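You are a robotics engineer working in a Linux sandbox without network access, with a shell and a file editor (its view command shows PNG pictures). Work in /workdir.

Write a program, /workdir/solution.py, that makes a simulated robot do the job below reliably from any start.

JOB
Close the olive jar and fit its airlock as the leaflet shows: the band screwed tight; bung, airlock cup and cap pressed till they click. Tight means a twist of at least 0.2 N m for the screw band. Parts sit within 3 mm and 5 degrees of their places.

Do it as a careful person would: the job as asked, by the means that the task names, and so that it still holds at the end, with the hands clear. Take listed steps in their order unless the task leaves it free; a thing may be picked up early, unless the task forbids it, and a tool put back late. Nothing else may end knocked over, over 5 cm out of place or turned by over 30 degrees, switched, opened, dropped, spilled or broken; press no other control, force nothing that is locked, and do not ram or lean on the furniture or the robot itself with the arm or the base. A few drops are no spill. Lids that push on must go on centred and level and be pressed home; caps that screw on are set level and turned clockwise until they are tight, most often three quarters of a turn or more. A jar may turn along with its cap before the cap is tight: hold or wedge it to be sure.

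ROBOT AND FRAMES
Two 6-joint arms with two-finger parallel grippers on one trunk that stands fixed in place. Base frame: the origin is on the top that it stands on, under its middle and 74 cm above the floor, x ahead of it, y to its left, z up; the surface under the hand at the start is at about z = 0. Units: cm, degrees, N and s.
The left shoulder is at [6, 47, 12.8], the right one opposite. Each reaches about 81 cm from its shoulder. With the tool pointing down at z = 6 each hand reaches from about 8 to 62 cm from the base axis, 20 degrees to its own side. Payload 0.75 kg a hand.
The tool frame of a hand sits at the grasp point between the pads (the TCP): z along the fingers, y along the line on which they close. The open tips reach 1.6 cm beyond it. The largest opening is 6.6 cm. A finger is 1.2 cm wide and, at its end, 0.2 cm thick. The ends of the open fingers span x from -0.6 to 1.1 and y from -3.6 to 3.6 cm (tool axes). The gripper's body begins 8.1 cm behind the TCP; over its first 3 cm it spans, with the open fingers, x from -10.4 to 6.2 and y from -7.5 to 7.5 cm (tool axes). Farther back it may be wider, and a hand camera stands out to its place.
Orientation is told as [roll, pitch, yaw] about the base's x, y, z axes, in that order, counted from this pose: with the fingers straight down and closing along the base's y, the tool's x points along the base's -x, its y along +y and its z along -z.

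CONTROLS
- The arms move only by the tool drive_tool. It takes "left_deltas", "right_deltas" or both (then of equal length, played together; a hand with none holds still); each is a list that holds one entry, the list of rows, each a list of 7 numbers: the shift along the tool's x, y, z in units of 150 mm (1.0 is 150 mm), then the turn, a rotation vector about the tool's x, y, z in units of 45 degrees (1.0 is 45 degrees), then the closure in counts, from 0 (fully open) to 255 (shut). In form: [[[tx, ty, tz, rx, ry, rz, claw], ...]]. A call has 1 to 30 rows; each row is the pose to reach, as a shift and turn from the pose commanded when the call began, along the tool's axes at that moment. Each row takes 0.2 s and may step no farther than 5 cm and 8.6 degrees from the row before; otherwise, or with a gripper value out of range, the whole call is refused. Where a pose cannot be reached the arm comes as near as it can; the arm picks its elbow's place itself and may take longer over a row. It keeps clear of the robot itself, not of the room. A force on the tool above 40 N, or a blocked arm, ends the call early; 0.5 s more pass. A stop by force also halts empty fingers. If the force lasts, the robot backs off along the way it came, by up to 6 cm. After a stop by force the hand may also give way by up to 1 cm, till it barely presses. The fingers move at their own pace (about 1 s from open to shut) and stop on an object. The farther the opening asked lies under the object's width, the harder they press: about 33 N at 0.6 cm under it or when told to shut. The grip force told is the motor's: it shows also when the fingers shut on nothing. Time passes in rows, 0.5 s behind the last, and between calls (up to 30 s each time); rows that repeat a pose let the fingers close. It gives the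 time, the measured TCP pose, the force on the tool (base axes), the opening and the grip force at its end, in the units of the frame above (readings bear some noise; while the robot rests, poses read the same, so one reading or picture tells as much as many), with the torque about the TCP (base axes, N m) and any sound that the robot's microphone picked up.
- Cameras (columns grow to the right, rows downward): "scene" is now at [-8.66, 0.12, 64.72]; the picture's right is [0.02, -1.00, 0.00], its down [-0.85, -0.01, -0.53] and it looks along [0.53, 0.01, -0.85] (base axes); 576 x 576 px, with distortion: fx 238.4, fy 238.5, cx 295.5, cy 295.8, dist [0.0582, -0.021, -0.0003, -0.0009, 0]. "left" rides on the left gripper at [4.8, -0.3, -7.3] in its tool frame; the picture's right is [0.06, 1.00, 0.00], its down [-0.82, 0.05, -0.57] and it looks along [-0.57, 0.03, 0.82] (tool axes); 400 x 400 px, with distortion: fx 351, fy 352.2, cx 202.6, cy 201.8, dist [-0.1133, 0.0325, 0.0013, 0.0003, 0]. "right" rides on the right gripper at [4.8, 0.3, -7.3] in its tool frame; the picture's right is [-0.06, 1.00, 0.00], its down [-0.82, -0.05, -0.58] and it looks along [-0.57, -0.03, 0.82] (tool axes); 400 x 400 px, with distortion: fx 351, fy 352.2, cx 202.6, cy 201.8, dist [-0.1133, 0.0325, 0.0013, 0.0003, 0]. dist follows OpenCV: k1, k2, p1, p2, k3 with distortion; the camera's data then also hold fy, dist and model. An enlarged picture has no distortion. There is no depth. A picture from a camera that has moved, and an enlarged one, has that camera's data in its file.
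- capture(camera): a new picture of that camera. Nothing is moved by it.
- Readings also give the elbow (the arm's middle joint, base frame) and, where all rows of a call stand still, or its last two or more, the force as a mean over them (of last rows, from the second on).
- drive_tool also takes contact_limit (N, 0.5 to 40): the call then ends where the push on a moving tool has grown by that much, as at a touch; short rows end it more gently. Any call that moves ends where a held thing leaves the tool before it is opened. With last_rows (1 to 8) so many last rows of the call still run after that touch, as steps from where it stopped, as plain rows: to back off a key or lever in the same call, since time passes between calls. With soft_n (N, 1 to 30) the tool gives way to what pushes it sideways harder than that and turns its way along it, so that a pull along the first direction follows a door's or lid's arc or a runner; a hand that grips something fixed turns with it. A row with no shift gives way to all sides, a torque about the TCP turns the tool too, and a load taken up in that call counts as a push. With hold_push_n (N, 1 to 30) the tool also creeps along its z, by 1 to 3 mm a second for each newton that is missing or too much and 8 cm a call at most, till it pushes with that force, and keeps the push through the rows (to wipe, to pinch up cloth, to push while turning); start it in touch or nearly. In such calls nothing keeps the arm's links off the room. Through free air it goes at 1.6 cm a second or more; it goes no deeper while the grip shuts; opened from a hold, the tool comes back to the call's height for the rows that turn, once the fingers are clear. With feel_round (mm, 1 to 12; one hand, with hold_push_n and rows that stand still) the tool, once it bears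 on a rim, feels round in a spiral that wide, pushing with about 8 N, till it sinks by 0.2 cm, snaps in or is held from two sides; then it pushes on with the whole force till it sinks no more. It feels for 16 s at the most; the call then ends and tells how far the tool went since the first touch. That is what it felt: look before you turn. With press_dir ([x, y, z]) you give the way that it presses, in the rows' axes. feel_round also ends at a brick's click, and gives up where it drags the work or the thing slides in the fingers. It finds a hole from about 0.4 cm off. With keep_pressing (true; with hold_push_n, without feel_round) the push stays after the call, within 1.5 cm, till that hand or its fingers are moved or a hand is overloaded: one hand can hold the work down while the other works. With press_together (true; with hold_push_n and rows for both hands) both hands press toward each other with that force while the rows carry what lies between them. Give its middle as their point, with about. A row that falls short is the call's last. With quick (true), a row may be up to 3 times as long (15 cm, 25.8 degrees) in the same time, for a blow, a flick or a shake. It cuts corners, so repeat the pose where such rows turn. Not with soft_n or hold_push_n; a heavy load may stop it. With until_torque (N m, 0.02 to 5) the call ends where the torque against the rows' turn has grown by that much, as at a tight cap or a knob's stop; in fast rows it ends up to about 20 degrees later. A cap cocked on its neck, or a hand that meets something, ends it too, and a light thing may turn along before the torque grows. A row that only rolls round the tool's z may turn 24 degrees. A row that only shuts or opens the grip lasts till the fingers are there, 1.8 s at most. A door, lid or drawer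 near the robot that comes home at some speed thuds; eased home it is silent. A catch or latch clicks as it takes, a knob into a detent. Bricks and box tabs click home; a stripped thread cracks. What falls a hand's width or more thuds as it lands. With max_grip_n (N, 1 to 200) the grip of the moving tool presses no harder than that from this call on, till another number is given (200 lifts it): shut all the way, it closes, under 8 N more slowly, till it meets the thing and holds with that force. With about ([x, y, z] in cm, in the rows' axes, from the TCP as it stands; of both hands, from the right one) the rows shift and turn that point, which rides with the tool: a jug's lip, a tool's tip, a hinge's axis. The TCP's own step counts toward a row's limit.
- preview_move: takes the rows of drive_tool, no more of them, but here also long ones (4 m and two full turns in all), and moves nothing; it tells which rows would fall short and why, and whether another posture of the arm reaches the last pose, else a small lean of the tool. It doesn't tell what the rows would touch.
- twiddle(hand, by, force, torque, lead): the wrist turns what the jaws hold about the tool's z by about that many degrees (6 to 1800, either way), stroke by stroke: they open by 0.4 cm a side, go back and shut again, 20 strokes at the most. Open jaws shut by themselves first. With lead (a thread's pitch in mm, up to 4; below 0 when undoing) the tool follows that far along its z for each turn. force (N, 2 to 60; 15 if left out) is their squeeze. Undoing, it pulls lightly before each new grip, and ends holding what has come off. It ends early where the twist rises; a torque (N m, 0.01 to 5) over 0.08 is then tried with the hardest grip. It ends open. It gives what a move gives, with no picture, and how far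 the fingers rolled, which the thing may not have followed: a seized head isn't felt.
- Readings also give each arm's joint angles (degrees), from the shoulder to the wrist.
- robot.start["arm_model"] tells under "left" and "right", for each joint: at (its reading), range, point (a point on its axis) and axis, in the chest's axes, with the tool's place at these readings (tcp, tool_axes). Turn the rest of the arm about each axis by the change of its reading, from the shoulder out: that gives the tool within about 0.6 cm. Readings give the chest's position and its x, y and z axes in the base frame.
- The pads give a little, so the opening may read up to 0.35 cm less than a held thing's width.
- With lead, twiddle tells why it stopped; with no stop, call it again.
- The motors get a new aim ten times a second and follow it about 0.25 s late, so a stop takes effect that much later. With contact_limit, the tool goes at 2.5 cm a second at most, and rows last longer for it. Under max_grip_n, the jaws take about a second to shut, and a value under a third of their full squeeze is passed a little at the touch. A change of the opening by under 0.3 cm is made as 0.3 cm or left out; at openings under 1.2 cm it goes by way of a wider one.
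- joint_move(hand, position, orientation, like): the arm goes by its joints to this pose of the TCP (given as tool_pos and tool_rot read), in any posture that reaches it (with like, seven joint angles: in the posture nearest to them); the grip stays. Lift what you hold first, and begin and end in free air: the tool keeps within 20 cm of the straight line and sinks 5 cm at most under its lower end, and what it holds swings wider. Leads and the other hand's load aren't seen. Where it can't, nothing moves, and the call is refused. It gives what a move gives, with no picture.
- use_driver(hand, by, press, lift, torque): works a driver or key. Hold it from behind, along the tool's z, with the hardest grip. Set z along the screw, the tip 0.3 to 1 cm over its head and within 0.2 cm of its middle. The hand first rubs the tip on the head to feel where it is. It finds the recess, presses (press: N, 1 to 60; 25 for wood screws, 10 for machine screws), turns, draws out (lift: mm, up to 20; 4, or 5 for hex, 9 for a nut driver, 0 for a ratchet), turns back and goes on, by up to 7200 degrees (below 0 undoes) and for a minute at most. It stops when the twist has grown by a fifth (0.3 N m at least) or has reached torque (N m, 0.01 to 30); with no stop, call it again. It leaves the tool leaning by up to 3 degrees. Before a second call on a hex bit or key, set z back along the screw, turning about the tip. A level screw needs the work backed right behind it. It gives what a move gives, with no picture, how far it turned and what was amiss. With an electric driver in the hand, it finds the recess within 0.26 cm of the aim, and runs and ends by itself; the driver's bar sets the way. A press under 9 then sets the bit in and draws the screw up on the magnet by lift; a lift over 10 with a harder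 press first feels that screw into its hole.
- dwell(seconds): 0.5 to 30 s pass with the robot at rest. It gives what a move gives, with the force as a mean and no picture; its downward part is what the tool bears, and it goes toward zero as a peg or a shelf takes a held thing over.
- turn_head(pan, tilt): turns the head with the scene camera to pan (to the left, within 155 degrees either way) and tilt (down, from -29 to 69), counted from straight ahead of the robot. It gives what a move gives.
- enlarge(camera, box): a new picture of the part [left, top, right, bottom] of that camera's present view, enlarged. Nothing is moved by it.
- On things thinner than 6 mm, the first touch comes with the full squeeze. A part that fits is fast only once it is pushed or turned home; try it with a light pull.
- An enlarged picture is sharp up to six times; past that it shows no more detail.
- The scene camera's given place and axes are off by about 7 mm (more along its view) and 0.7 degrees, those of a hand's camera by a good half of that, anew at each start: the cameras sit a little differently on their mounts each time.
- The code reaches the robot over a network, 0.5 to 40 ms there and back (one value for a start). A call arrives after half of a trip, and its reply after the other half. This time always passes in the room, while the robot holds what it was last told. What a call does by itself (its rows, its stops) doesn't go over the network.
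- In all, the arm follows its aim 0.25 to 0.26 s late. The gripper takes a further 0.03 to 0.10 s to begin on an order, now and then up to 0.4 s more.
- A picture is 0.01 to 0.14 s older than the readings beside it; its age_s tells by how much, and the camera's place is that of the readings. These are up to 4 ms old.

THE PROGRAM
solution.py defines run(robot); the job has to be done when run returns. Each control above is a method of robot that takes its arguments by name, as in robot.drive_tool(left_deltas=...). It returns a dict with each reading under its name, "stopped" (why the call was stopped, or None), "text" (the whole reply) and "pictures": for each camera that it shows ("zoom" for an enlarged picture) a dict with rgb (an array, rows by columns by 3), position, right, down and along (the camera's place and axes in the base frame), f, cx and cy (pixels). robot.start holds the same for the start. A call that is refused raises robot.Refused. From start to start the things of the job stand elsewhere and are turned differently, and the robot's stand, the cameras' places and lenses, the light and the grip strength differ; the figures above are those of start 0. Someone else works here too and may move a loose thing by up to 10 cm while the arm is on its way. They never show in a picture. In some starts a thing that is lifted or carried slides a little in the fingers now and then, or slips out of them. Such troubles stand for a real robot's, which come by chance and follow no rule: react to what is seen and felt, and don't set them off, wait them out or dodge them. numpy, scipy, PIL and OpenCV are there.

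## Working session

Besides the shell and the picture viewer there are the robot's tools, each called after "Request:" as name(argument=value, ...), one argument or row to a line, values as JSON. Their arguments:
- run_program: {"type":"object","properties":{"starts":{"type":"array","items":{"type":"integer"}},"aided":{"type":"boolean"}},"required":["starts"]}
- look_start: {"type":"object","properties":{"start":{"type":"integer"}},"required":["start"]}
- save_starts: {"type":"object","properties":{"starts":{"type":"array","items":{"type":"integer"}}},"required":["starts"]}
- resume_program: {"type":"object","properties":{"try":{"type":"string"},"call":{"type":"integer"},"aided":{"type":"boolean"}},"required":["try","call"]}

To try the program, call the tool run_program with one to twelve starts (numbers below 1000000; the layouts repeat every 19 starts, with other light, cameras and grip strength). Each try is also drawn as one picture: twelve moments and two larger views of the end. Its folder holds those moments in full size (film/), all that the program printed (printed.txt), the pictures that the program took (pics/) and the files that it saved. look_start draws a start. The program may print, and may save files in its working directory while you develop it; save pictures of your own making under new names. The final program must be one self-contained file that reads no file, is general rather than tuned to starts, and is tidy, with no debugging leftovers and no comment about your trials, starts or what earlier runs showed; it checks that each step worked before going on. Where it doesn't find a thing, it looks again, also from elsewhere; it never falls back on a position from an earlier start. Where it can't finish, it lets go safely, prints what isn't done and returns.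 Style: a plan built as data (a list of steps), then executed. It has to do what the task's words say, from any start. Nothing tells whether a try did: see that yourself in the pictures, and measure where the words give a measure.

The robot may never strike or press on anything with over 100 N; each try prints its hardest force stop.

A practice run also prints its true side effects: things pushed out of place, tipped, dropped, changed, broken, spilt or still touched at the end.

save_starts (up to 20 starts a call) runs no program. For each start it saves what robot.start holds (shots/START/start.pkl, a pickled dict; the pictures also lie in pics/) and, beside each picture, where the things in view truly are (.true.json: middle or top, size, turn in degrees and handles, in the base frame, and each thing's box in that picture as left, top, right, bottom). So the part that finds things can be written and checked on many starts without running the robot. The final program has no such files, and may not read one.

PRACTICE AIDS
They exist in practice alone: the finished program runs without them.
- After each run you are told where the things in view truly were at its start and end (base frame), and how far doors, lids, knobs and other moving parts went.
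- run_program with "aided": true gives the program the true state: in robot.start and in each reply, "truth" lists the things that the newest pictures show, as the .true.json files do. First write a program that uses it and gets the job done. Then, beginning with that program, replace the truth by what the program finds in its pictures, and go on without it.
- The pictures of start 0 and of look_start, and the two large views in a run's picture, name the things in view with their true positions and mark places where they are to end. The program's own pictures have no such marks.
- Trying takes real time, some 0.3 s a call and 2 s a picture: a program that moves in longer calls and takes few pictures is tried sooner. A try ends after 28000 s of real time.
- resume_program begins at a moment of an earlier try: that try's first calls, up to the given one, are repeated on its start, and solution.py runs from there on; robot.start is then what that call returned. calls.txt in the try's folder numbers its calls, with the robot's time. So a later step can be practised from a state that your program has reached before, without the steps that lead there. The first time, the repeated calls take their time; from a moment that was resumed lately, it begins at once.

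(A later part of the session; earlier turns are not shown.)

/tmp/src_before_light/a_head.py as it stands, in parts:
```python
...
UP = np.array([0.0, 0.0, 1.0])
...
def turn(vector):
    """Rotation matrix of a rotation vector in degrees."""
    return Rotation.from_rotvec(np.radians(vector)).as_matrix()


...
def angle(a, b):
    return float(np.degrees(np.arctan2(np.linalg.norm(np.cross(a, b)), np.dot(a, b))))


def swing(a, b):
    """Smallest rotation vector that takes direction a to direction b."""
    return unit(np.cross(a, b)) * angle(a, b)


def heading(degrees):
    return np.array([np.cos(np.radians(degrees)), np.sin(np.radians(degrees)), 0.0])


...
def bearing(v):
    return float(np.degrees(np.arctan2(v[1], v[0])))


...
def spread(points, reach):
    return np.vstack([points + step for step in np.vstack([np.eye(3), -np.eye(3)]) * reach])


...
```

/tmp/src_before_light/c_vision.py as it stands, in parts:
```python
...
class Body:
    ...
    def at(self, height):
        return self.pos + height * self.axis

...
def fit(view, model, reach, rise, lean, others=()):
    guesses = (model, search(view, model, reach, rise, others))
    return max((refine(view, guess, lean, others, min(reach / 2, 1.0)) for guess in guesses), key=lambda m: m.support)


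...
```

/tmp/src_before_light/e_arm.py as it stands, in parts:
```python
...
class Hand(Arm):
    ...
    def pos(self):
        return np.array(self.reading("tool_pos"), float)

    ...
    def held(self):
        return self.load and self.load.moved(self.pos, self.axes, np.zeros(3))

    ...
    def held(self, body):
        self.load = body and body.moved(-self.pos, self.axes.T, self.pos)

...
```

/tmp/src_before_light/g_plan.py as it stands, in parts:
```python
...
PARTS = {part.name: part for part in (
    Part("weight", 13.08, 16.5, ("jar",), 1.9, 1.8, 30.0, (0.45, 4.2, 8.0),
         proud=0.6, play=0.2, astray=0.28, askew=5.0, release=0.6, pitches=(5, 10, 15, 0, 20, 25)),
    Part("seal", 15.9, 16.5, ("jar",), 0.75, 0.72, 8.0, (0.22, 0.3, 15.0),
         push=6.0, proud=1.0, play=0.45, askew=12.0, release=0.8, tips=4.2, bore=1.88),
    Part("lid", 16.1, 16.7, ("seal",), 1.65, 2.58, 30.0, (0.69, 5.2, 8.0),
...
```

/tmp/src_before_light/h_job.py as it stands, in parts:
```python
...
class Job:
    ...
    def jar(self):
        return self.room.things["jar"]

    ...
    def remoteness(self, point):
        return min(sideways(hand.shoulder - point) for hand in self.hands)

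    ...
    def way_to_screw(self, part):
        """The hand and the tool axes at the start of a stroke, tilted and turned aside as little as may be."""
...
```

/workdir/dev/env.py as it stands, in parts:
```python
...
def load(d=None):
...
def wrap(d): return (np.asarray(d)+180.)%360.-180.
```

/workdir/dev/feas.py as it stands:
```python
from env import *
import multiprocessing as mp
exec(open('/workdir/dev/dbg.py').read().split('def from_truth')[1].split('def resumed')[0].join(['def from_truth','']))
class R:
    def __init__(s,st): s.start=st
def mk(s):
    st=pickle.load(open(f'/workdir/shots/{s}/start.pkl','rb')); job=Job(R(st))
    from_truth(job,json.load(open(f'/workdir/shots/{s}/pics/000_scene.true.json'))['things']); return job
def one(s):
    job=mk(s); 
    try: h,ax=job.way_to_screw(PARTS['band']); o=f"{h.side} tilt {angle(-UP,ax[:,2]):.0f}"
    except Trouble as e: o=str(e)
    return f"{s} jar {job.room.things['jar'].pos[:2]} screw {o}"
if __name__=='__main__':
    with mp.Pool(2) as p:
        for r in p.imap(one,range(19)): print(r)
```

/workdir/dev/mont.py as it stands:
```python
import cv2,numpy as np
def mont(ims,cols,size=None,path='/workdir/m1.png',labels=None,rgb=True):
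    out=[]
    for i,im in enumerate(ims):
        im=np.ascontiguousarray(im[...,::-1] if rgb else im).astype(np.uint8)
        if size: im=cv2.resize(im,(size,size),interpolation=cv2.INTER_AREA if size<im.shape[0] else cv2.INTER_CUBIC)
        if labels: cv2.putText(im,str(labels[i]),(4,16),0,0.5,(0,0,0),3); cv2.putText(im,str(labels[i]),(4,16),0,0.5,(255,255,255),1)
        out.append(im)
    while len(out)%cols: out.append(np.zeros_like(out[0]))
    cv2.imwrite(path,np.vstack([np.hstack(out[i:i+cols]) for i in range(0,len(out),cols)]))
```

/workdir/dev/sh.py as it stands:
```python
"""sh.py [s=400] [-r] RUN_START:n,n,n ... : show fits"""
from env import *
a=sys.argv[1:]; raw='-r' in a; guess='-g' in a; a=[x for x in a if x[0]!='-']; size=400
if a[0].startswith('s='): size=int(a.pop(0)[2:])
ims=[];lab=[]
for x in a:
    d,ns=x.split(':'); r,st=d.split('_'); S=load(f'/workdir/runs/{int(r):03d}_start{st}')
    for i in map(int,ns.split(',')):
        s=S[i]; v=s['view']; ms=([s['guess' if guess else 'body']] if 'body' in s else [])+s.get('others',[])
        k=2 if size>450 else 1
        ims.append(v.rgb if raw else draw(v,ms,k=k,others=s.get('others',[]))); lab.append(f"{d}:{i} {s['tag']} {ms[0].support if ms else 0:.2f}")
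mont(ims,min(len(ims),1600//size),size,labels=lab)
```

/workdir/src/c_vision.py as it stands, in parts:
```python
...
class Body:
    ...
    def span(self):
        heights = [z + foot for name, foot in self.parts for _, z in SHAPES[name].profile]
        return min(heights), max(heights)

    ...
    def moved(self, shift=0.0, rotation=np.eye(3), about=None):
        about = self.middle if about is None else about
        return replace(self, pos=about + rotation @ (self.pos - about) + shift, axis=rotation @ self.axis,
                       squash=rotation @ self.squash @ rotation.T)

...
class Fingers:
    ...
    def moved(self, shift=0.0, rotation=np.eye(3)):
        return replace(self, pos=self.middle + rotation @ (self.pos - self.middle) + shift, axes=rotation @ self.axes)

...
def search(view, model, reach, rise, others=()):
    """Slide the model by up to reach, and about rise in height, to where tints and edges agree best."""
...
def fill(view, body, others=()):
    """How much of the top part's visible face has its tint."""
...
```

```bash
cd /workdir/runs && for s in 51 70 76 89 95 67; do echo "== $s"; grep -n -B9 -A3 "does not reach" 054_start$s/log.txt | cut -c1-330; done
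```

```text
== 51
142-[164 325]   fit#79 band moved [-0.   -0.11  0.68] turn [-0.93  0.09  0.  ] at [39.83  6.84 15.97] sup 0.95 fill 0.78 rel [ 0.03  0.38 -0.  ]
143-[164 325]   fit#80 seal+lid moved [-0.02 -0.05  0.  ] turn [-0.02 -0.02  0.  ] at [39.82  6.91  0.02] sup 0.66 fill 0.96 rel [ 0.01 -0.08  0.  ]
144-[164 325] GAUGE band free [-0.   -0.13  0.68] slant 0.9 sup 0.95 w 6.59
145-[164 325] screw band
146-[166 330]   fit#81 band moved [ 0.59 -0.61  0.17] turn [-0.65  0.22  0.  ] at [40.42  6.35 16.11] sup 0.86 fill 0.73 
147-[170 335]   fit#82 band moved [-0.02  0.   -0.06] turn [-0.06  0.1  -0.  ] at [40.42  6.42 16.05] sup 0.86 fill 0.73 
148-[171 338] bear 2.24 0.0 went [-0.01 -0.25 -2.01] F [2.3, -4.6, 3.5]
149-[173 341] bear 0.00 10.0 went [-0.01  0.   -0.01] F [1.7, -1.6, 13.2]
150-[174 348] STROKE q6 -49.2 p [39.9   5.76 17.84] F [-10.2, 8.7, 3.8] [1.26, 0.09, 5.29] M [-0.13, -0.64, 0.09] w 5.74 32.9
151:[176 350] TROUBLE the left arm does not reach its goal
152-[176 350] start_afresh 5
153-[181 357]    TRUE weight [ 0.  -0.1 14.4] tilt 0; seal [ 0.   0.1 16.3] tilt 1; band [ 0.   0.  16.7] tilt 0 yaw 3.0; JAR [40.1, 6.7, 8.3, 12.0, 0]
154-[184 357] SURVEY jar[39.86  6.31]s0:0.79 float[ 35.51 -22.56]s0:0.98 bung[ 53.42 -21.  ]s0:0.98 cap[ 15.86 -24.05]s0:0.95 cup[26.11 15.24]s90:0.92 fix 142
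== 70
143-[150 328] GAUGE band held [ 0.16 -0.05  0.82] slant 4.2 sup 0.93 w 5.7
144-[153 332] in_place band
145-[153 332] come_over band
146-[155 335]    TRUE band [ 0.   0.  16.8] tilt 0 yaw 146.0
147-[155 335]   fit#88 band moved [ 0.1  -0.    0.68] turn [ 0.22  0.45 -0.  ] at [39.49  6.33 15.99] sup 0.92 fill 0.72 rel [ 0.03 -0.06 -0.  ]
148-[155 335]   fit#89 seal+lid moved [-0.04  0.03 -0.02] turn [-0.05 -0.05  0.  ] at [39.37  6.35  0.02] sup 0.97 fill 0.97 rel [ 0.13 -0.03  0.  ]
149-[155 335] GAUGE band free [ 0.13 -0.03  0.69] slant 0.6 sup 0.92 w 6.6
150-[155 335] screw band
151-[158 343]   fit#90 band moved [ 1.07 -0.25  0.11] turn [-0.35  0.64  0.  ] at [40.46  6.08 16.06] sup 0.85 fill 0.74 
152:[158 343] TROUBLE the left arm does not reach its goal
153-[158 343] start_afresh 5
154-[166 350] SURVEY jar[40.03  6.62]s0:0.83 float[ 35.63 -21.75]s0:0.99 bung[ 53.81 -20.21]s0:0.97 cap[ 15.86 -23.18]s0:0.96 cup[26.09 16.15]s90:0.91 fix 142
155-[166 350] put band
== 76
158-[137 244]   fit#98 seal+lid moved [0.   0.06 0.03] turn [ 0.02  0.1  -0.  ] at [36.11 -2.85 -0.21] sup 0.75 fill 0.90 rel [-0.1   0.01  0.  ]
159-[137 244] GAUGE band held [-0.1   0.01  0.67] slant 0.2 sup 0.96 w 5.89
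160-[140 249] in_place band
161-[140 249] come_over band
162-[142 251]   fit#99 band moved [-0.07  0.08  0.65] turn [ 0.33  0.16 -0.  ] at [36.06 -2.84 15.69] sup 0.97 fill 0.88 rel [ 0.12 -0.17 -0.  ]
163-[142 251]   fit#100 seal+lid moved [ 0.02  0.09 -0.02] turn [ 0.07  0.14 -0.  ] at [36.11 -2.81 -0.26] sup 0.74 fill 0.92 rel [-0.09 -0.01  0.  ]
164-[142 251] GAUGE band free [-0.09 -0.01  0.68] slant 0.3 sup 0.97 w 6.59
165-[142 251] screw band
166-[145 263]   fit#101 band moved [-0.36  0.2  -0.16] turn [-0.93  0.48  0.  ] at [35.71 -1.82 16.33] sup 0.84 fill 0.69 
167:[145 263] TROUBLE the right arm does not reach its goal
168-[145 263] start_afresh 5
169-[153 271] SURVEY jar[35.53 -2.7 ]s0:0.82 bung[ 25.3  -25.88]s0:0.98 float[21.47  0.71]s0:0.98 cap[ 25.54 -32.47]s0:0.96 cup[ 18.73 -14.67]s90:0.85 fix 142
170-[158 303]    TRUE weight [-0.1  0.2 14.4] tilt 0; lid [ 0.1  0.1 17.2] tilt 0; band [ 0.   0.  16.8] tilt 0 yaw -92.0; JAR [36.1, -3.7, 8.3, -158.0, 0]
== 89
137-[125 227]   fit#74 seal+lid moved [ 0.02 -0.05  0.04] turn [ 0.06 -0.12  0.  ] at [40.22  6.77  0.01] sup 0.96 fill 0.83 rel [0.1  0.08 0.  ]
138-[125 227] GAUGE band held [0.1  0.08 0.67] slant 0.4 sup 0.81 w 5.7
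139-[127 231] in_place band
140-[127 231] come_over band
141-[129 233]   fit#75 band moved [0.12 0.05 0.65] turn [-0.09  0.72  0.  ] at [40.27  6.86 15.89] sup 0.98 fill 0.80 rel [ 0.09 -0.02 -0.  ]
142-[129 233]   fit#76 seal+lid moved [ 0.02 -0.04 -0.03] turn [ 0.02 -0.19  0.  ] at [40.24  6.77 -0.06] sup 0.90 fill 0.89 rel [0.09 0.09 0.  ]
143-[129 233] GAUGE band free [0.08 0.09 0.68] slant 0.9 sup 0.98 w 6.59
144-[129 233] screw band
145-[131 239]   fit#77 band moved [ 0.66 -0.59  0.17] turn [-0.2   0.98  0.  ] at [40.81  6.22 16.05] sup 0.84 fill 0.73 
146:[131 239] TROUBLE the left arm does not reach its goal
147-[131 239] start_afresh 5
148-[139 246] SURVEY jar[39.37  6.43]s0:0.70 bung[ 52.21 -19.78]s0:0.94 cap[ 15.81 -22.41]s0:0.93 float[ 34.78 -21.1 ]s0:0.90 cup[26.17 15.49]s90:0.88 fix 142
149-[139 246] put band
== 95
146-[141 270]   fit#82 band moved [ 0.02 -0.08  0.64] turn [ 1.73  0.46 -0.  ] at [30.52 -1.02 15.29] sup 0.96 fill 0.80 rel [ 0.11 -0.43 -0.01]
147-[141 270]   fit#83 seal+lid moved [ 0.02  0.03 -0.01] turn [ 0.03 -0.06  0.  ] at [30.54 -0.93 -0.63] sup 0.97 fill 0.96 rel [-0.01 -0.08  0.  ]
148-[141 270] GAUGE band free [-0.01 -0.08  0.65] slant 1.8 sup 0.96 w 6.6
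149-[141 270] screw band
150-[144 282]   fit#84 band moved [-0.39  0.17 -0.2 ] turn [ 0.35  0.52 -0.  ] at [30.27 -1.11 16.34] sup 0.84 fill 0.67 
151-[150 292]   fit#85 band moved [-0.04  0.02  0.06] turn [-0.08 -0.25  0.  ] at [30.3  -1.14 16.38] sup 0.79 fill 0.73 
152-[151 294] bear 1.86 0.0 went [-0.03  0.22 -2.46] F [-0.8, -1.4, -1.4]
153-[153 297] bear 0.00 10.0 went [ 0.01  0.01 -0.02] F [-5.3, -9.2, 4.8]
154-[154 304] STROKE q6 48.5 p [31.1  -1.42 17.7 ] F [-3.5, -11.2, 4.3] [-3.77, -6.96, -0.91] M [-0.17, -0.34, 0.04] w 5.88 32.4
155:[156 306] TROUBLE the right arm does not reach its goal
156-[156 306] start_afresh 5
157-[161 314]    TRUE band [ 0.   0.  16.7] tilt 0 yaw 84.0
158-[164 314] SURVEY jar[31.79 -1.49]s0:0.82 bung[ 26.64 -24.8 ]s0:0.97 float[23.08  1.67]s0:0.97 cap[ 26.83 -31.36]s0:0.96 cup[ 20.19 -13.58]s90:0.88 fix 142
== 67
287-[279 544]   fit#141 cup moved [-0.02 -0.01 -0.07] turn [-1.9   2.96 -0.08] at [  4.65 -30.83   2.33] sup 0.72 fill 0.97 
288-[279 544]   fit#142 cup moved [-0.04 -0.02 -0.05] turn [ 3.56 -5.48  0.15] at [  4.63 -30.83   2.1 ] sup 0.83 fill 0.97 
289-[279 544]   fit#143 cup moved [-1.62 -1.    0.02] turn [-0.36  0.57 -0.54] at [ -2.86 -35.59   2.24] sup 0.79 fill 0.97 
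290-[279 544]   fit#144 cup moved [-1.69 -1.09 -0.06] turn [ 2.68 -4.15 -0.01] at [ -2.92 -35.71   2.24] sup 0.80 fill 0.98 
291-[279 544]   fit#145 cup moved [-1.73 -1.06 -0.34] turn [-1.44  2.44 -0.92] at [ -2.97 -35.63   1.58] sup 0.66 fill 0.98 
292-[281 548]   fit#146 cup moved [ 0.05  0.03 -0.04] turn [-0.07  0.11 -0.02] at [  4.78 -30.75   2.15] sup 0.92 fill 0.97 
293-[283 550]    TRUE weight [ 0.1  0.  14.4] tilt 0
294-[283 550]   fit#147 cup moved [-0.04  0.02  0.  ] turn [-0.05  0.08  0.08] at [  4.75 -30.73   2.15] sup 0.89 fill 0.97 
295-[284 551] TEXT right hand out of reach, approached as far as the arm can: row 1 (row 1: the arm would meet the robot's body; short by 0.5 cm and 0.0 degrees)
296:[284 551] TROUBLE the right arm does not reach its goal
297-[284 551] start_afresh 8
298-[291 564]    TRUE lid [ 0.1 -0.1 17.2] tilt 0
299-[293 564]    TRUE band [ 0.   0.  16.2] tilt 0 yaw -87.0
```

```bash
cd /workdir/dev && cat > t_sc2.py <<'E'
from feas import *
def desc(job):
    job.room.stack_top=18.3
    try: h,ax=job.way_to_screw(PARTS['band'])
    except Trouble: return 'NO'
    return f"{h.side[0]} {angle(-UP,ax[:,2]):.0f}/{wrap(bearing(ax[:,1])-90-50-bearing(job.jar.pos-h.shoulder)):.0f}"
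for s,p in [(s,None) for s in range(19)]+[(13,(40.1,6.7)),(0,(36,-3.7)),(7,(37.1,6.5)),(0,(30.4,-1.3))]:
    o=[]
    for c in (0,1,2,3):
        job=mk(s)
        if p: job.jar.pos=np.array([*p,0.])
        for h in job.hands: h.caution=c
        o.append(desc(job))
    print(s,p,f'{job.remoteness(job.jar.pos):.1f}',o)
E
python3 t_sc2.py
```

```text
0 None 54.1 ['r 10/0', 'r 12/0', 'r 14/0', 'r 16/0']
1 None 47.1 ['l 0/0', 'l 0/0', 'l 0/0', 'l 0/0']
2 None 48.3 ['r 0/0', 'r 0/0', 'r 0/0', 'r 0/0']
3 None 50.8 ['l 0/0', 'l 0/0', 'l 2/0', 'l 4/0']
4 None 41.0 ['l 0/0', 'l 0/0', 'l 0/0', 'l 0/0']
5 None 41.9 ['l 0/0', 'l 0/0', 'l 0/0', 'l 0/0']
6 None 47.1 ['l 0/0', 'l 0/0', 'l 0/0', 'l 0/0']
7 None 55.5 ['l 16/0', 'l 18/0', 'l 20/0', 'l 22/0']
8 None 44.6 ['r 0/0', 'r 0/0', 'r 0/0', 'r 0/0']
9 None 44.3 ['l 0/0', 'l 0/0', 'l 0/0', 'l 0/0']
10 None 44.6 ['r 0/0', 'r 0/0', 'r 0/0', 'r 0/0']
11 None 46.4 ['r 0/-0', 'r 0/-0', 'r 0/-0', 'r 0/-0']
12 None 41.6 ['r 0/0', 'r 0/0', 'r 0/0', 'r 0/0']
13 None 55.1 ['l 14/0', 'l 16/0', 'l 18/0', 'l 20/0']
14 None 44.8 ['l 0/0', 'l 0/0', 'l 0/0', 'l 0/0']
15 None 50.3 ['r 0/0', 'r 0/0', 'r 0/0', 'r 2/0']
16 None 46.1 ['l 0/0', 'l 0/0', 'l 0/0', 'l 0/0']
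17 None 39.8 ['l 0/0', 'l 0/0', 'l 0/0', 'l 0/0']
18 None 41.9 ['l 0/0', 'l 0/0', 'l 0/0', 'l 0/0']
13 (40.1, 6.7) 52.8 ['l 4/0', 'l 8/0', 'l 10/0', 'l 12/0']
0 (36, -3.7) 52.7 ['r 4/0', 'r 6/0', 'r 10/0', 'r 12/0']
7 (37.1, 6.5) 51.1 ['l 0/0', 'l 0/0', 'l 2/0', 'l 4/0']
0 (30.4, -1.3) 51.8 ['r 0/-0', 'r 4/-0', 'r 6/-0', 'r 8/-0']
```

```bash
cd /workdir/runs && for s in 62 65 89; do echo "== $s"; grep -n -E "TRUE|GAUGE|TROUBLE|STOP|SURVEY|TEXT|bear|^\[[0-9 ]*\] (put|screw|flatten|click|press|take|relay|set_down|align)" 054_start$s/log.txt | awk '/put cap/{f=1} f' | cut -c1-230 | head -60; done
```

```text
== 62
403:[408 740] put cap
404:[408 740] take right cap
406:[410 748] take right cap
412:[422 766]    TRUE cap [ 2.3 -4.7 33.2] tilt 3
415:[422 766] align right cap
416:[425 771]    TRUE cap [ 0.1  0.3 26.7] tilt 1
419:[427 774]    TRUE cap [-0.1  0.  25.8] tilt 0
422:[432 782]    TRUE cap [-0.1  0.3 25.5] tilt 1
425:[433 785] bear 1.37 3.0 went [ 0.05  0.16 -0.85] F [0.2, 3.6, 10.2]
426:[434 785]    TRUE cup [-0.1 -0.1 21.4] tilt 0; cap [ 0.   0.4 25.1] tilt 21
436:[434 785] GAUGE cap held [0.4  0.69 0.67] slant 21.8 sup 0.61 w 4.11
437:[436 790] TROUBLE the cap does not go into its place
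439:[438 792] set_down right cap
440:[441 800] STOP stopped in row 8 (right hand): the force on the tool changed by as much as was asked; the commanded pose now lies on the row's line, as far along as the tool got
441:[442 802] STOP stopped in row 5 (right hand): the force on the tool changed by as much as was asked; the commanded pose now lies on the row's line, as far along as the tool got
442:[447 810]    TRUE band [ 0.   0.  16.2] tilt 0 yaw 142.0; bung [-0.1  0.  18.4] tilt 0
443:[449 810] SURVEY jar[15.93  6.5 ]s0:0.88 cap[31.77 14.23]s0:0.72 fix 142
444:[449 810] put cap
445:[449 810] take left cap
453:[463 835]    TRUE cap [-3.6  1.8 34.9] tilt 2
456:[463 835] align left cap
457:[466 840]    TRUE cap [-0.1 -0.3 26.9] tilt 1
460:[468 843]    TRUE cap [-0.1 -0.1 25.7] tilt 1
463:[469 845] bear 1.23 3.0 went [ 0.02 -0.02 -1.26] F [0.2, 1.9, 4.3]
464:[470 845]    TRUE float [-0.1  0.1 22.1] tilt 0; cap [-0.1 -0.1 24.7] tilt 0
467:[470 845] GAUGE cap held [0.03 0.09 0.22] slant 0.4 sup 0.96 w 4.16
470:[475 850]    TRUE float [ 0.   0.1 22.1] tilt 0; cup [-0.1  0.  21.4] tilt 0
473:[475 850] GAUGE cap free [-0.03  0.02  0.15] slant 0.8 sup 0.93 w 5.15
474:[475 850] click cap
476:[476 853] press left 2.5 8.0
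477:[479 856]    TRUE lid [-0.1  0.  17.2] tilt 0
479:[480 858] TEXT heard: snap
480:[480 858] bear 1.70 8.0 went [ 0.   -0.02 -1.41] F [2.3, -4.7, 21.5]
== 65
396:[421 776] put cap
397:[421 776] take right cap
403:[433 796]    TRUE cap [ 2.8 -2.8 34.3] tilt 7
406:[433 796] align right cap
407:[436 801]    TRUE cap [-0.3  0.7 27.1] tilt 4
410:[439 806]    TRUE cap [-0.2  0.9 26. ] tilt 5
413:[441 808]    TRUE bung [-0.1  0.  18.4] tilt 0; cap [ 0.   0.8 26.4] tilt 4
416:[443 811]    TRUE cup [-0.1  0.  21.4] tilt 0; cap [-0.1  0.8 26.1] tilt 5
419:[444 813] bear 1.36 3.0 went [ 0.13  0.09 -1.28] F [2.7, 2.3, 6.9]
420:[445 813]    TRUE band [ 0.   0.  16.2] tilt 0 yaw 140.0; cap [ 0.   0.9 25.1] tilt 31
427:[445 813] GAUGE cap held [ 0.03 -0.19  0.41] slant 27.3 sup 1.00 w 4.18
428:[447 817] TROUBLE the cap does not go into its place
430:[449 819] set_down right cap
431:[452 828] STOP stopped in row 8 (right hand): the force on the tool changed by as much as was asked; the commanded pose now lies on the row's line, as far along as the tool got
432:[456 836]    TRUE weight [-0.2 -0.1 14.4] tilt 0
433:[458 836]    TRUE lid [-0.1  0.  17.2] tilt 0
434:[459 836] SURVEY jar[27.83 -8.43]s0:0.80 cap[ 16.13 -20.36]s0:0.96 fix 142
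435:[459 836] put cap
436:[459 836] take right cap
442:[471 861]    TRUE cap [ 2.6 -1.7 34.5] tilt 7
445:[471 861] align right cap
446:[474 866]    TRUE cap [-0.1  0.  26.9] tilt 1
449:[479 875]    TRUE float [ 0.   0.1 22.1] tilt 0; cap [-0.1  0.2 25.7] tilt 1
452:[480 877] bear 1.23 3.0 went [ 0.    0.04 -1.41] F [2.2, 2.9, 11.2]
453:[481 877]    TRUE float [ 0.   0.2 22.1] tilt 0; cap [-0.1  0.1 24.7] tilt 0
456:[481 877] GAUGE cap held [-0.03  0.02  0.15] slant 0.6 sup 0.97 w 4.18
459:[486 882]    TRUE cap [-0.1  0.  24.7] tilt 0
462:[486 882] GAUGE cap free [-0.04 -0.06  0.16] slant 0.3 sup 0.91 w 5.14
463:[486 882] click cap
465:[487 885] press right 2.5 8.0
466:[492 893]    TRUE bung [-0.1  0.  18.4] tilt 0
468:[493 895] TEXT heard: snap
469:[493 895] bear 1.45 8.0 went [ 0.01  0.03 -1.25] F [5.3, 6.3, 20.7]
== 89
419:[423 814] put cap
420:[423 814] relay
421:[423 814] take right cap
423:[428 828]    TRUE cup [-0.1 -0.1 21.4] tilt 0
427:[434 836] set_down right cap
428:[437 843] STOP stopped in row 8 (right hand): the force on the tool changed by as much as was asked; the commanded pose now lies on the row's line, as far along as the tool got
429:[439 846] take left cap
435:[452 873]    TRUE cap [-5.   1.2 34.1] tilt 4
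438:[452 873] align left cap
439:[455 878]    TRUE cap [-0.1 -0.3 26.8] tilt 0
442:[457 880]    TRUE cap [-0.1 -0.1 25.8] tilt 1
445:[459 883]    TRUE cap [ 0.3 -0.5 25.8] tilt 1
448:[462 888]    TRUE bung [-0.1 -0.1 18.4] tilt 0
451:[463 891] bear 1.55 3.0 went [-0.05  0.01 -1.66] F [0.6, 0.6, 2.2]
452:[464 891]    TRUE weight [-0.1 -0.2 14.4] tilt 0; cap [ 0.2 -0.5 25.2] tilt 25
462:[464 891] GAUGE cap held [ 0.63 -0.17  0.22] slant 28.8 sup 0.73 w 4.06
463:[466 895] TROUBLE the cap does not go into its place
465:[468 897] set_down left cap
466:[471 906] STOP stopped in row 6 (left hand): the force on the tool changed by as much as was asked; the commanded pose now lies on the row's line, as far along as the tool got
467:[476 913]    TRUE band [ 0.   0.  16.2] tilt 0 yaw -102.0
468:[478 913]    TRUE lid [-0.1 -0.1 17.2] tilt 0
469:[478 913] SURVEY jar[39.03  6.41]s0:0.66 cap[33.91 24.32]s0:0.93 fix 142
470:[478 913] put cap
471:[478 913] take left cap
476:[488 931]    TRUE cap [-4.9  0.4 33.3] tilt 7
479:[488 931] align left cap
480:[491 936]    TRUE cap [-0.2 -0.2 26.9] tilt 1
483:[496 945]    TRUE float [ 0.  -0.2 22.1] tilt 0; cap [ 0.1 -0.3 25.7] tilt 2
486:[498 948]    TRUE cap [ 0.1 -0.4 25.5] tilt 2
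489:[499 950] bear 1.33 3.0 went [ 0.01 -0.1  -1.11] F [3.7, -4.3, 11.1]
490:[500 950]    TRUE cup [-0.1 -0.1 21.4] tilt 0; cap [ 0.1 -0.4 25.1] tilt 19
500:[500 950] GAUGE cap held [-0.02 -0.13  0.87] slant 18.5 sup 0.70 w 4.13
501:[502 954] align left cap
502:[505 959]    TRUE cap [ 0.  -0.1 26.7] tilt 3
505:[508 964]    TRUE cap [-0.1 -0.1 26. ] tilt 1
508:[512 971]    TRUE bung [-0.1 -0.1 18.4] tilt 0; cap [ 0.  -0.3 25.7] tilt 1
511:[513 974] STOP stopped in row 6 (left hand): the held thing left the tool; the commanded pose is now the measured one
512:[513 974] TROUBLE the left hand has lost what it held
514:[518 981]    TRUE weight [-0.1 -0.2 14.4] tilt 0; cap [-0.1 -0.1 24.7] tilt 0
515:[519 981]    TRUE band [ 0.   0.  16.2] tilt 0 yaw -102.0
516:[520 981]    TRUE lid [-0.1 -0.1 17.2] tilt 0
517:[521 981] SURVEY jar[39.01  6.41]s0:0.63 fix 142
518:[521 981] put cap
521:[523 987]    TRUE float [ 0.  -0.2 22.1] tilt 0
526:[527 992] GAUGE cap free [-0.03  0.07  0.09] slant 1.5 sup 0.97 w 4.42
527:[527 992] click cap
529:[528 995] press left 2.5 8.0
531:[533 1003] TEXT heard: snap
532:[533 1003] bear 1.62 8.0 went [ 0.01 -0.05 -1.33] F [6.1, -6.2, 16.7]
```

```bash
cd /workdir/runs && sed -n 403,419p 054_start65/log.txt | cut -c1-230; echo; sed -n 412,425p 054_start62/log.txt | cut -c1-230; echo;  sed -n 435,451p 054_start89/log.txt | cut -c1-230; sed -n 476,489p 054_start89/log.txt | cut -c1-230
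```

```text
[433 796]    TRUE cap [ 2.8 -2.8 34.3] tilt 7
[433 796]   fit#222 cap moved [ 0.01 -0.03  0.01] turn [ 0.09 -0.1  -0.01] at [30.85 -9.96 33.54] sup 0.97 fill 0.93 
[433 796]   fit#223 bung+cup moved [-0.04 -0.15 -0.19] turn [-3.24 -0.75  0.  ] at [28.18 -8.48 -0.31] sup 0.91 fill 0.47 rel [ 3.11 -3.39  0.06]
[433 796] align right cap
[436 801]    TRUE cap [-0.3  0.7 27.1] tilt 4
[436 801]   fit#224 cap moved [-0.01  0.01 -0.04] turn [-0.11 -0.03 -0.  ] at [27.73 -6.45 26.43] sup 0.97 fill 0.96 
[436 801]   fit#225 bung+cup moved [0.19 0.23 0.19] turn [-0.45 -0.43  0.  ] at [28.07 -6.41  0.08] sup 0.58 fill 0.58 rel [-0.14 -0.25  0.  ]
[439 806]    TRUE cap [-0.2  0.9 26. ] tilt 5
[439 806]   fit#226 cap moved [ 0.02 -0.    0.02] turn [ 0.06  0.   -0.  ] at [27.83 -6.23 25.29] sup 0.96 fill 0.97 
[439 806]   fit#227 bung+cup moved [ 0.09 -0.1   0.04] turn [ 0.   -0.01 -0.  ] at [27.95 -6.29  0.12] sup 0.60 fill 0.67 rel [-0.11  0.06  0.  ]
[441 808]    TRUE bung [-0.1  0.  18.4] tilt 0; cap [ 0.   0.8 26.4] tilt 4
[441 808]   fit#228 cap moved [0.01 0.02 0.01] turn [ 0.04 -0.12 -0.  ] at [28.   -6.27 25.73] sup 0.98 fill 0.96 
[441 808]   fit#229 bung+cup moved [-0.03 -0.    0.07] turn [-0.   -0.01  0.  ] at [27.92 -6.29  0.19] sup 0.64 fill 0.60 rel [0.09 0.02 0.  ]
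[443 811]    TRUE cup [-0.1  0.  21.4] tilt 0; cap [-0.1  0.8 26.1] tilt 5
[443 811]   fit#230 cap moved [-0.01 -0.01 -0.01] turn [ 0.02  0.17 -0.  ] at [27.86 -6.32 25.44] sup 0.97 fill 0.96 
[443 811]   fit#231 bung+cup moved [ 0.01  0.01 -0.09] turn [ 0. -0.  0.] at [27.92 -6.28  0.1 ] sup 0.62 fill 0.67 rel [-0.07 -0.04  0.  ]
[444 813] bear 1.36 3.0 went [ 0.13  0.09 -1.28] F [2.7, 2.3, 6.9]

[422 766]    TRUE cap [ 2.3 -4.7 33.2] tilt 3
[422 766]   fit#225 cap moved [ 0.    0.04 -0.03] turn [ 0.25 -0.09  0.01] at [19.07  2.04 32.94] sup 0.99 fill 0.96 
[422 766]   fit#226 bung+cup moved [ 0.07  0.43 -0.22] turn [ 0.61  0.12 -0.  ] at [16.91  7.32  0.03] sup 0.73 fill 0.51 rel [ 2.09 -4.93  0.  ]
[422 766] align right cap
[425 771]    TRUE cap [ 0.1  0.3 26.7] tilt 1
[425 771]   fit#227 cap moved [-0.01 -0.01  0.  ] turn [-0.08 -0.01 -0.  ] at [17.08  6.96 26.48] sup 1.00 fill 0.96 
[425 771]   fit#228 bung+cup moved [-0.18 -0.37  0.25] turn [-0.82  0.59  0.  ] at [16.59  6.28  0.21] sup 0.85 fill 0.54 rel [0.22 0.3  0.  ]
[427 774]    TRUE cap [-0.1  0.  25.8] tilt 0
[427 774]   fit#229 cap moved [-0.03  0.01 -0.  ] turn [-0.11  0.08 -0.  ] at [16.8   6.67 25.58] sup 0.99 fill 0.96 
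[427 774]   fit#230 bung+cup moved [ 0.01  0.27 -0.32] turn [ 0.    0.01 -0.  ] at [16.88  6.95 -0.11] sup 0.79 fill 0.78 rel [-0.08 -0.28  0.  ]
[432 782]    TRUE cap [-0.1  0.3 25.5] tilt 1
[432 782]   fit#231 cap moved [ 0.01 -0.03  0.03] turn [-1.44  0.49 -0.01] at [16.88  6.94 25.26] sup 0.99 fill 0.96 
[432 782]   fit#232 bung+cup moved [-0.03  0.    0.02] turn [-0.  0.  0.] at [16.86  6.95 -0.08] sup 0.79 fill 0.77 rel [ 0.02 -0.02  0.  ]
[433 785] bear 1.37 3.0 went [ 0.05  0.16 -0.85] F [0.2, 3.6, 10.2]

[452 873]    TRUE cap [-5.   1.2 34.1] tilt 4
[452 873]   fit#234 cap moved [-0.01 -0.    0.01] turn [ 0.03 -0.22  0.01] at [35.36  7.22 34.1 ] sup 1.00 fill 0.89 
[452 873]   fit#235 bung+cup moved [ 0.1  -0.04 -0.22] turn [ 0.51 -0.27  0.  ] at [40.43  5.96  0.32] sup 0.96 fill 0.63 rel [-4.91  1.56  0.  ]
[452 873] align left cap
[455 878]    TRUE cap [-0.1 -0.3 26.8] tilt 0
[455 878]   fit#236 cap moved [ 0.02  0.01 -0.05] turn [ 0.12  0.04 -0.  ] at [40.25  5.62 26.75] sup 1.00 fill 0.89 
[455 878]   fit#237 bung+cup moved [-0.01  0.06  0.17] turn [-0.89 -0.13  0.  ] at [40.3   5.38  0.48] sup 0.93 fill 0.62 rel [ 0.01 -0.17  0.  ]
[457 880]    TRUE cap [-0.1 -0.1 25.8] tilt 1
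[457 880]   fit#238 cap moved [-0.05  0.   -0.01] turn [-0.01 -0.01 -0.  ] at [40.23  5.83 25.76] sup 1.00 fill 0.90 
[457 880]   fit#239 bung+cup moved [ 0.37 -0.35 -0.18] turn [ 0.02 -0.02 -0.  ] at [40.62  5.48  0.29] sup 1.00 fill 0.92 rel [-0.38  0.37  0.  ]
[459 883]    TRUE cap [ 0.3 -0.5 25.8] tilt 1
[459 883]   fit#240 cap moved [ 0.03 -0.01  0.03] turn [-0.04 -0.01 -0.  ] at [40.67  5.47 25.75] sup 0.99 fill 0.90 
[459 883]   fit#241 bung+cup moved [-0.02  0.02  0.1 ] turn [ 0.01 -0.01  0.  ] at [40.59  5.49  0.39] sup 0.88 fill 0.78 rel [ 0.08 -0.02  0.  ]
[462 888]    TRUE bung [-0.1 -0.1 18.4] tilt 0
[462 888]   fit#242 cap moved [0.03 0.02 0.02] turn [ 0.01  0.04 -0.  ] at [40.63  5.5  25.69] sup 0.99 fill 0.89 
[462 888]   fit#243 bung+cup moved [ 0.02  0.04 -0.23] turn [ 0.02 -0.03  0.  ] at [40.61  5.54  0.16] sup 0.91 fill 0.83 rel [ 0.03 -0.03  0.  ]
[463 891] bear 1.55 3.0 went [-0.05  0.01 -1.66] F [0.6, 0.6, 2.2]
[488 931]    TRUE cap [-4.9  0.4 33.3] tilt 7
[488 931]   fit#259 cap moved [ 0.02 -0.02 -0.06] turn [-0.09 -0.13  0.  ] at [35.5   6.32 33.31] sup 0.99 fill 0.93 
[488 931]   fit#260 bung+cup moved [-0.09  0.11  0.36] turn [-0.1  -0.88  0.  ] at [40.83  5.61  0.53] sup 0.96 fill 0.62 rel [-4.83  0.65  0.  ]
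[488 931] align left cap
[491 936]    TRUE cap [-0.2 -0.2 26.9] tilt 1
[491 936]   fit#261 cap moved [ 0.02  0.01 -0.03] turn [ 0.01  0.08 -0.  ] at [40.19  5.69 26.78] sup 0.99 fill 0.92 
[491 936]   fit#262 bung+cup moved [ 0.01 -0.04 -0.36] turn [ 0.05  1.53 -0.  ] at [39.75  5.65  0.09] sup 0.86 fill 0.64 rel [-0.27  0.06  0.01]
[496 945]    TRUE float [ 0.  -0.2 22.1] tilt 0; cap [ 0.1 -0.3 25.7] tilt 2
[496 945]   fit#263 cap moved [0.   0.01 0.04] turn [ 0.5   0.39 -0.  ] at [40.53  5.61 25.51] sup 0.99 fill 0.92 
[496 945]   fit#264 bung+cup moved [ 0.06 -0.07 -0.  ] turn [ 0.01 -0.01  0.  ] at [40.57  5.56  0.09] sup 0.90 fill 0.80 rel [-0.04  0.06  0.  ]
[498 948]    TRUE cap [ 0.1 -0.4 25.5] tilt 2
[498 948]   fit#265 cap moved [-0.03 -0.02  0.  ] turn [-0.04 -0.06  0.  ] at [40.56  5.55 25.4 ] sup 0.99 fill 0.93 
[498 948]   fit#266 bung+cup moved [ 0. -0.  0.] turn [ 0.01 -0.01  0.  ] at [40.57  5.56  0.09] sup 0.92 fill 0.82 rel [-0.01  0.    0.  ]
[499 950] bear 1.33 3.0 went [ 0.01 -0.1  -1.11] F [3.7, -4.3, 11.1]
```

```bash
cd /workdir/dev && python3 sh.py 54_65:223,225,227,231 54_62:226,228,230,232 54_89:235,237,239,243
```

```text
(no output)
```

View /workdir/m1.png

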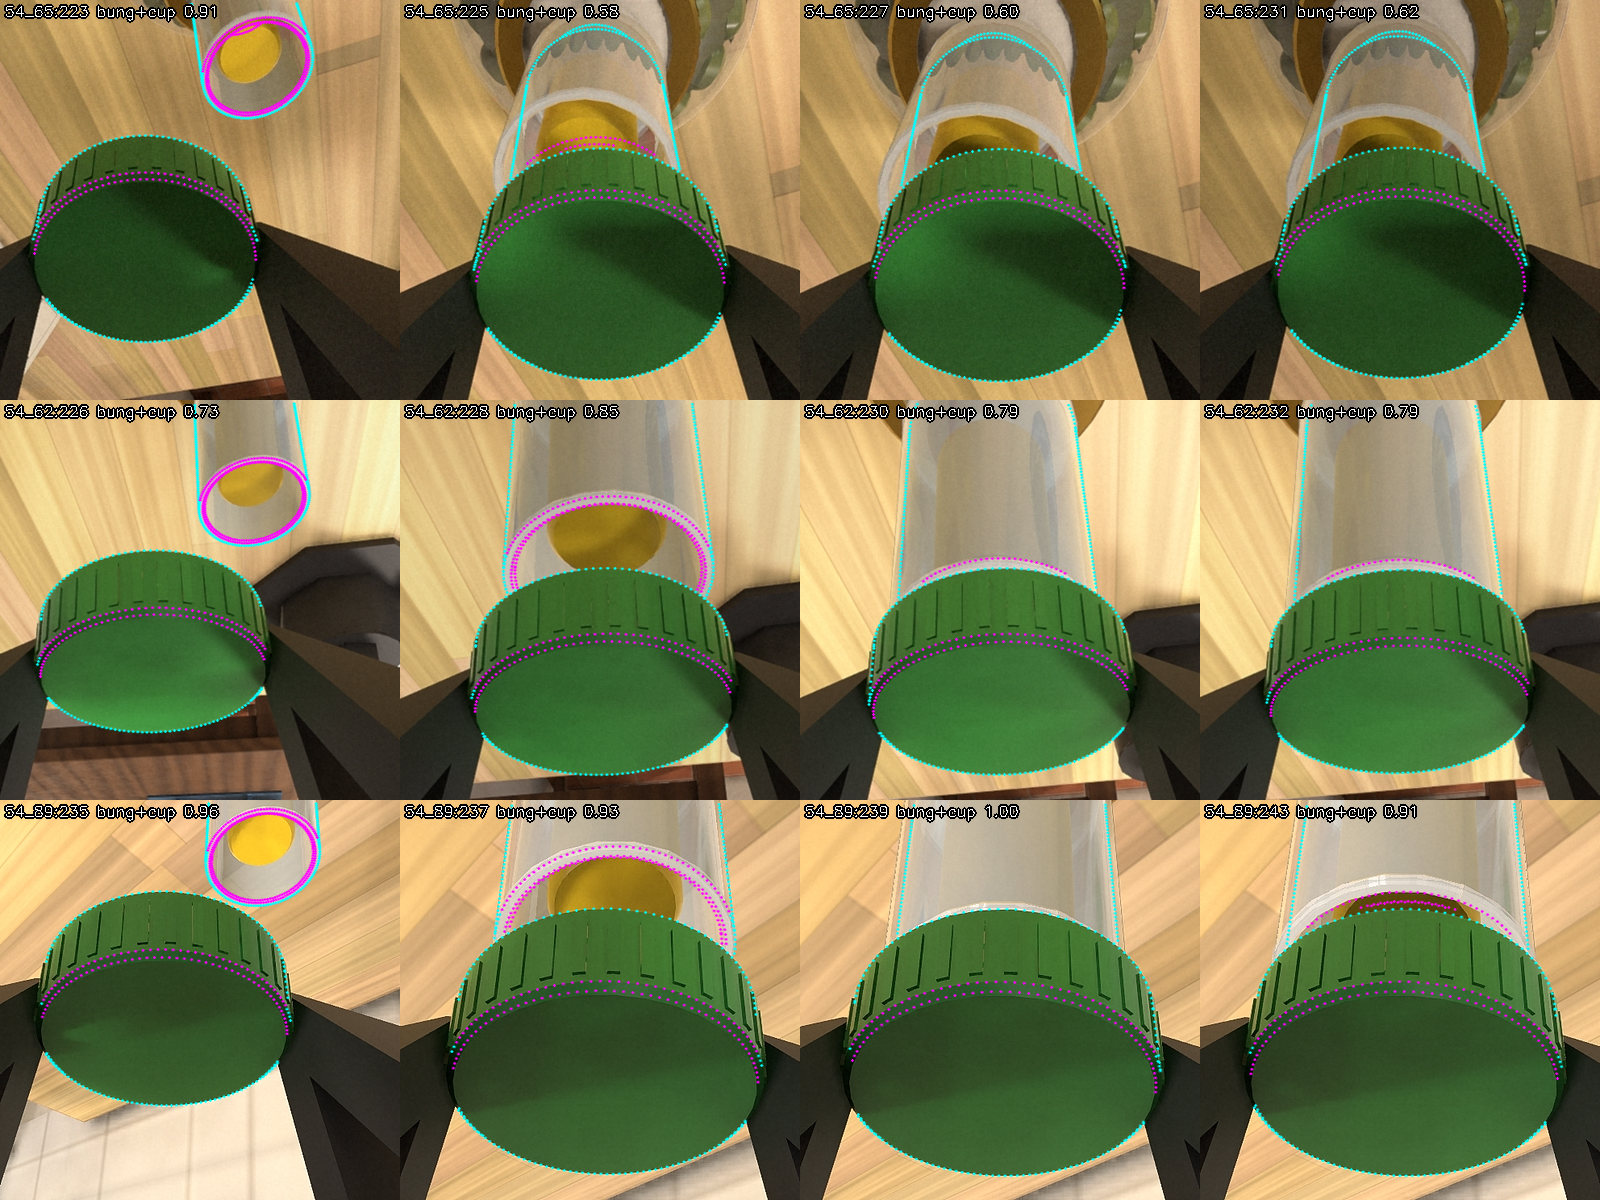

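```bash
cd /workdir/dev && cat > c1.py <<'E'
import glob,re,numpy as np,sys
np.set_printoptions(precision=2,suppress=True,linewidth=170)
num=lambda s:np.array([float(x) for x in s.split()])
name=sys.argv[1]; base=sys.argv[2]; rows=[]
for d in sorted(glob.glob('/workdir/runs/03[59]_*')+glob.glob('/workdir/runs/05[124]_*')):
    T={}; k=None
    for l in open(d+'/log.txt'):
        if 'TRUE' in l:
            for n,v in re.findall(r'(\w+) \[([-\d. ]+)\] tilt',l): T[n]=num(v)
        if re.search(r'\] align \w+ '+name,l): k=0
        elif '] bear' in l:
            if k and name in T: rows[-1][0]='last'
            k=None
        elif 'TROUBLE' in l: k=None
        m=re.search(r'fit#(\d+) (\S+) moved.*turn \[(.*?)\].*sup ([\d.]+) fill ([\d.]+) rel \[(.*?)\]',l)
        if m and k is not None and name in T and m[2]!=name:
            e=num(m[6])[:2]-(T[name]-T.get(base,np.zeros(3)))[:2]
            rows.append(['first' if k==0 else 'mid',d[-11:].split('/')[-1],m[1],T[name][2],np.hypot(*e),float(m[4]),np.linalg.norm(num(m[3]))]); k+=1
for kind in('first','mid','last'):
    e=np.array([r[4] for r in rows if r[0]==kind]); print(kind,len(e),np.percentile(e,[50,75,90,95,100]))
    print('   ',[(r[1],r[2],round(r[4],2),r[5]) for r in rows if r[0]==kind and r[4]>0.25])
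E
python3 c1.py cap cup | sed 's/np.float64//g'
```

```text
first 66 [0.08 0.12 0.17 0.18 0.95]
    [('054_start65', '225', (0.95), 0.58)]
mid 32 [0.11 0.23 0.48 0.64 0.84]
    [('054_start62', '230', (0.29), 0.79), ('054_start65', '227', (0.84), 0.6), ('054_start65', '229', (0.78), 0.64), ('054_start89', '239', (0.53), 1.0), ('054_start89', '241', (0.5), 0.88), ('054_start89', '264', (0.35), 0.9), ('054_start89', '279', (0.35), 0.91), ('054_start89', '281', (0.29), 0.87)]
last 65 [0.09 0.14 0.19 0.3  0.84]
    [('054_start62', '232', (0.32), 0.79), ('054_start65', '231', (0.84), 0.62), ('054_start89', '243', (0.52), 0.91), ('054_start89', '266', (0.37), 0.92)]
```

```bash
cd /workdir/dev && cat > c2.py <<'E'
from env import *
S=load('/workdir/runs/054_start65')
for i in (223,225):
    s=S[i]; v=s['view']; g=s['guess']; held=s['others']; b=s['body']
    print(i,'old',f'{b.support:.2f} {b.detail:.2f}',held[0].pos-b.at(held[0].pos[2]-b.pos[2]),swing(g.axis,b.axis), 'held axis',held[0].axis)
    top=g.at(g.span[1])
    for name,gs in (('tilt',[g.moved(0.0,turn(4*heading(a)),top) for a in range(0,360,90)]),('shift',[g.moved(x) for x in spread(np.zeros(3),0.7)])):
        for x in gs:
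            b=fit(v,x,1.0,0.6,1.5,held); print('  ',name,f'{b.support:.2f} {b.detail:.2f} fill {fill(v,b,held):.2f}',held[0].pos-b.at(held[0].pos[2]-b.pos[2]),swing(g.axis,b.axis))
E
python3 c2.py; python3 - <<'E'
import glob,re,numpy as np
# lean corrections in approach and at the first close look, per part
rows={}
for d in sorted(glob.glob('/workdir/runs/03[59]_*')+glob.glob('/workdir/runs/05[124]_*')):
    L=open(d+'/log.txt').read().split('\n')
    for i,l in enumerate(L):
        m=re.search(r'\] align \w+ (\w+)',l)
        if m and 'fit#' in L[i-1]:
            t=lambda l:np.array([float(x) for x in re.search(r'turn \[(.*?)\]',l)[1].split()])
            nxt=[x for x in L[i+1:i+22] if 'fit#' in x and 'rel' in x and f' {m[1]} moved' not in x]
            if nxt: rows.setdefault(m[1],[]).append((np.linalg.norm(t(L[i-1])),np.linalg.norm(t(nxt[0])),np.linalg.norm(t(L[i-1])+t(nxt[0])),float(re.search(r'sup ([\d.]+)',nxt[0])[1])))
np.set_printoptions(precision=2,suppress=True)
for k,r in rows.items():
    r=np.array(r); print(k,len(r),'approach',np.percentile(r[:,0],[50,90,100]),'close',np.percentile(r[:,1],[50,90,100]),'sum',np.percentile(r[:,2],[50,90,100]),'sup',np.percentile(r[:,3],[0,5,20,50]))
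E
```

```text
223 old 0.91 0.48 [ 3.11 -3.39  0.06] [-3.24 -0.75  0.  ] held axis [-0.04 -0.13  0.99]
   tilt 0.92 0.60 fill 0.47 [ 3.1  -2.57  0.01] [ 1.19 -0.76  0.  ]
   tilt 0.77 0.59 fill 0.47 [ 2.76 -2.63  0.01] [ 0.95  1.33 -0.  ]
   tilt 0.93 0.51 fill 0.46 [ 3.08 -3.49  0.08] [-3.97 -0.61  0.  ]
   tilt 0.90 0.63 fill 0.47 [ 3.1  -2.68  0.  ] [ 0.41 -0.77  0.  ]
   shift 0.82 0.61 fill 0.47 [ 2.99 -2.69  0.  ] [ 0.37 -0.11  0.  ]
   shift 0.91 0.64 fill 0.47 [ 3.08 -2.68  0.  ] [ 0.36 -0.63  0.  ]
   shift 0.90 0.64 fill 0.47 [ 3.08 -2.69  0.  ] [ 0.33 -0.64  0.  ]
   shift 0.91 0.64 fill 0.47 [ 3.08 -2.68  0.  ] [ 0.36 -0.63  0.  ]
   shift 0.91 0.64 fill 0.47 [ 3.08 -2.68  0.  ] [ 0.38 -0.63  0.  ]
   shift 0.91 0.64 fill 0.47 [ 3.08 -2.68  0.  ] [ 0.37 -0.63  0.  ]
225 old 0.58 0.29 [-0.14 -0.25  0.  ] [-0.45 -0.43  0.  ] held axis [-0.  0.  1.]
   tilt 0.83 0.51 fill 0.63 [-0.19  0.55  0.05] [ 3.48  1.   -0.  ]
   tilt 0.59 0.56 fill 0.65 [-0.22  0.45  0.01] [ 0.52  1.55 -0.  ]
   tilt 0.58 0.30 fill 0.58 [-0.13 -0.38  0.01] [-1.46 -0.58  0.  ]
   tilt 0.60 0.33 fill 0.58 [-0.09 -0.12  0.01] [ 1.29 -1.07  0.  ]
   shift 0.84 0.42 fill 0.63 [-0.21  0.42  0.02] [ 2.03  1.3  -0.  ]
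   shift 0.56 0.31 fill 0.59 [-0.22 -0.11  0.  ] [ 0.07  0.94 -0.  ]
   shift 0.54 0.16 fill 0.59 [-0.23 -0.16  0.01] [-0.52  1.11  0.  ]
   shift 0.61 0.33 fill 0.58 [-0.13 -0.13  0.  ] [ 0.78 -0.51  0.  ]
   shift 0.75 0.49 fill 0.64 [-0.2   0.45  0.03] [ 2.46  1.14 -0.  ]
   shift 0.61 0.52 fill 0.65 [-0.19  0.47  0.01] [ 0.87  1.18 -0.  ]
weight 60 approach [0.79 2.59 4.1 ] close [0.75 1.38 2.23] sum [0.99 2.98 4.4 ] sup [0.46 0.63 0.82 0.85]
seal 59 approach [0.52 1.27 4.34] close [0.67 1.2  5.57] sum [0.77 1.83 7.69] sup [0.67 0.77 0.82 0.87]
lid 60 approach [0.64 1.35 1.78] close [0.19 0.38 0.59] sum [0.68 1.44 1.97] sup [0.67 0.85 0.92 0.95]
band 59 approach [0.75 2.66 4.45] close [0.31 0.85 3.68] sum [0.72 2.87 5.06] sup [0.74 0.8  0.89 0.93]
bung 58 approach [1.69 2.69 3.19] close [0.67 2.31 3.08] sum [1.16 2.93 4.98] sup [0.7  0.72 0.77 0.82]
cup 62 approach [2.04 3.93 5.27] close [0.37 0.63 1.31] sum [2.28 4.45 6.16] sup [0.67 0.68 0.85 0.95]
float 58 approach [0.89 1.47 4.2 ] close [0.47 1.17 3.08] sum [0.55 1.82 4.55] sup [0.61 0.82 0.92 0.96]
cap 62 approach [0.81 2.69 4.76] close [0.76 1.53 2.43] sum [0.85 2.53 5.19] sup [0.58 0.75 0.84 0.91]
```

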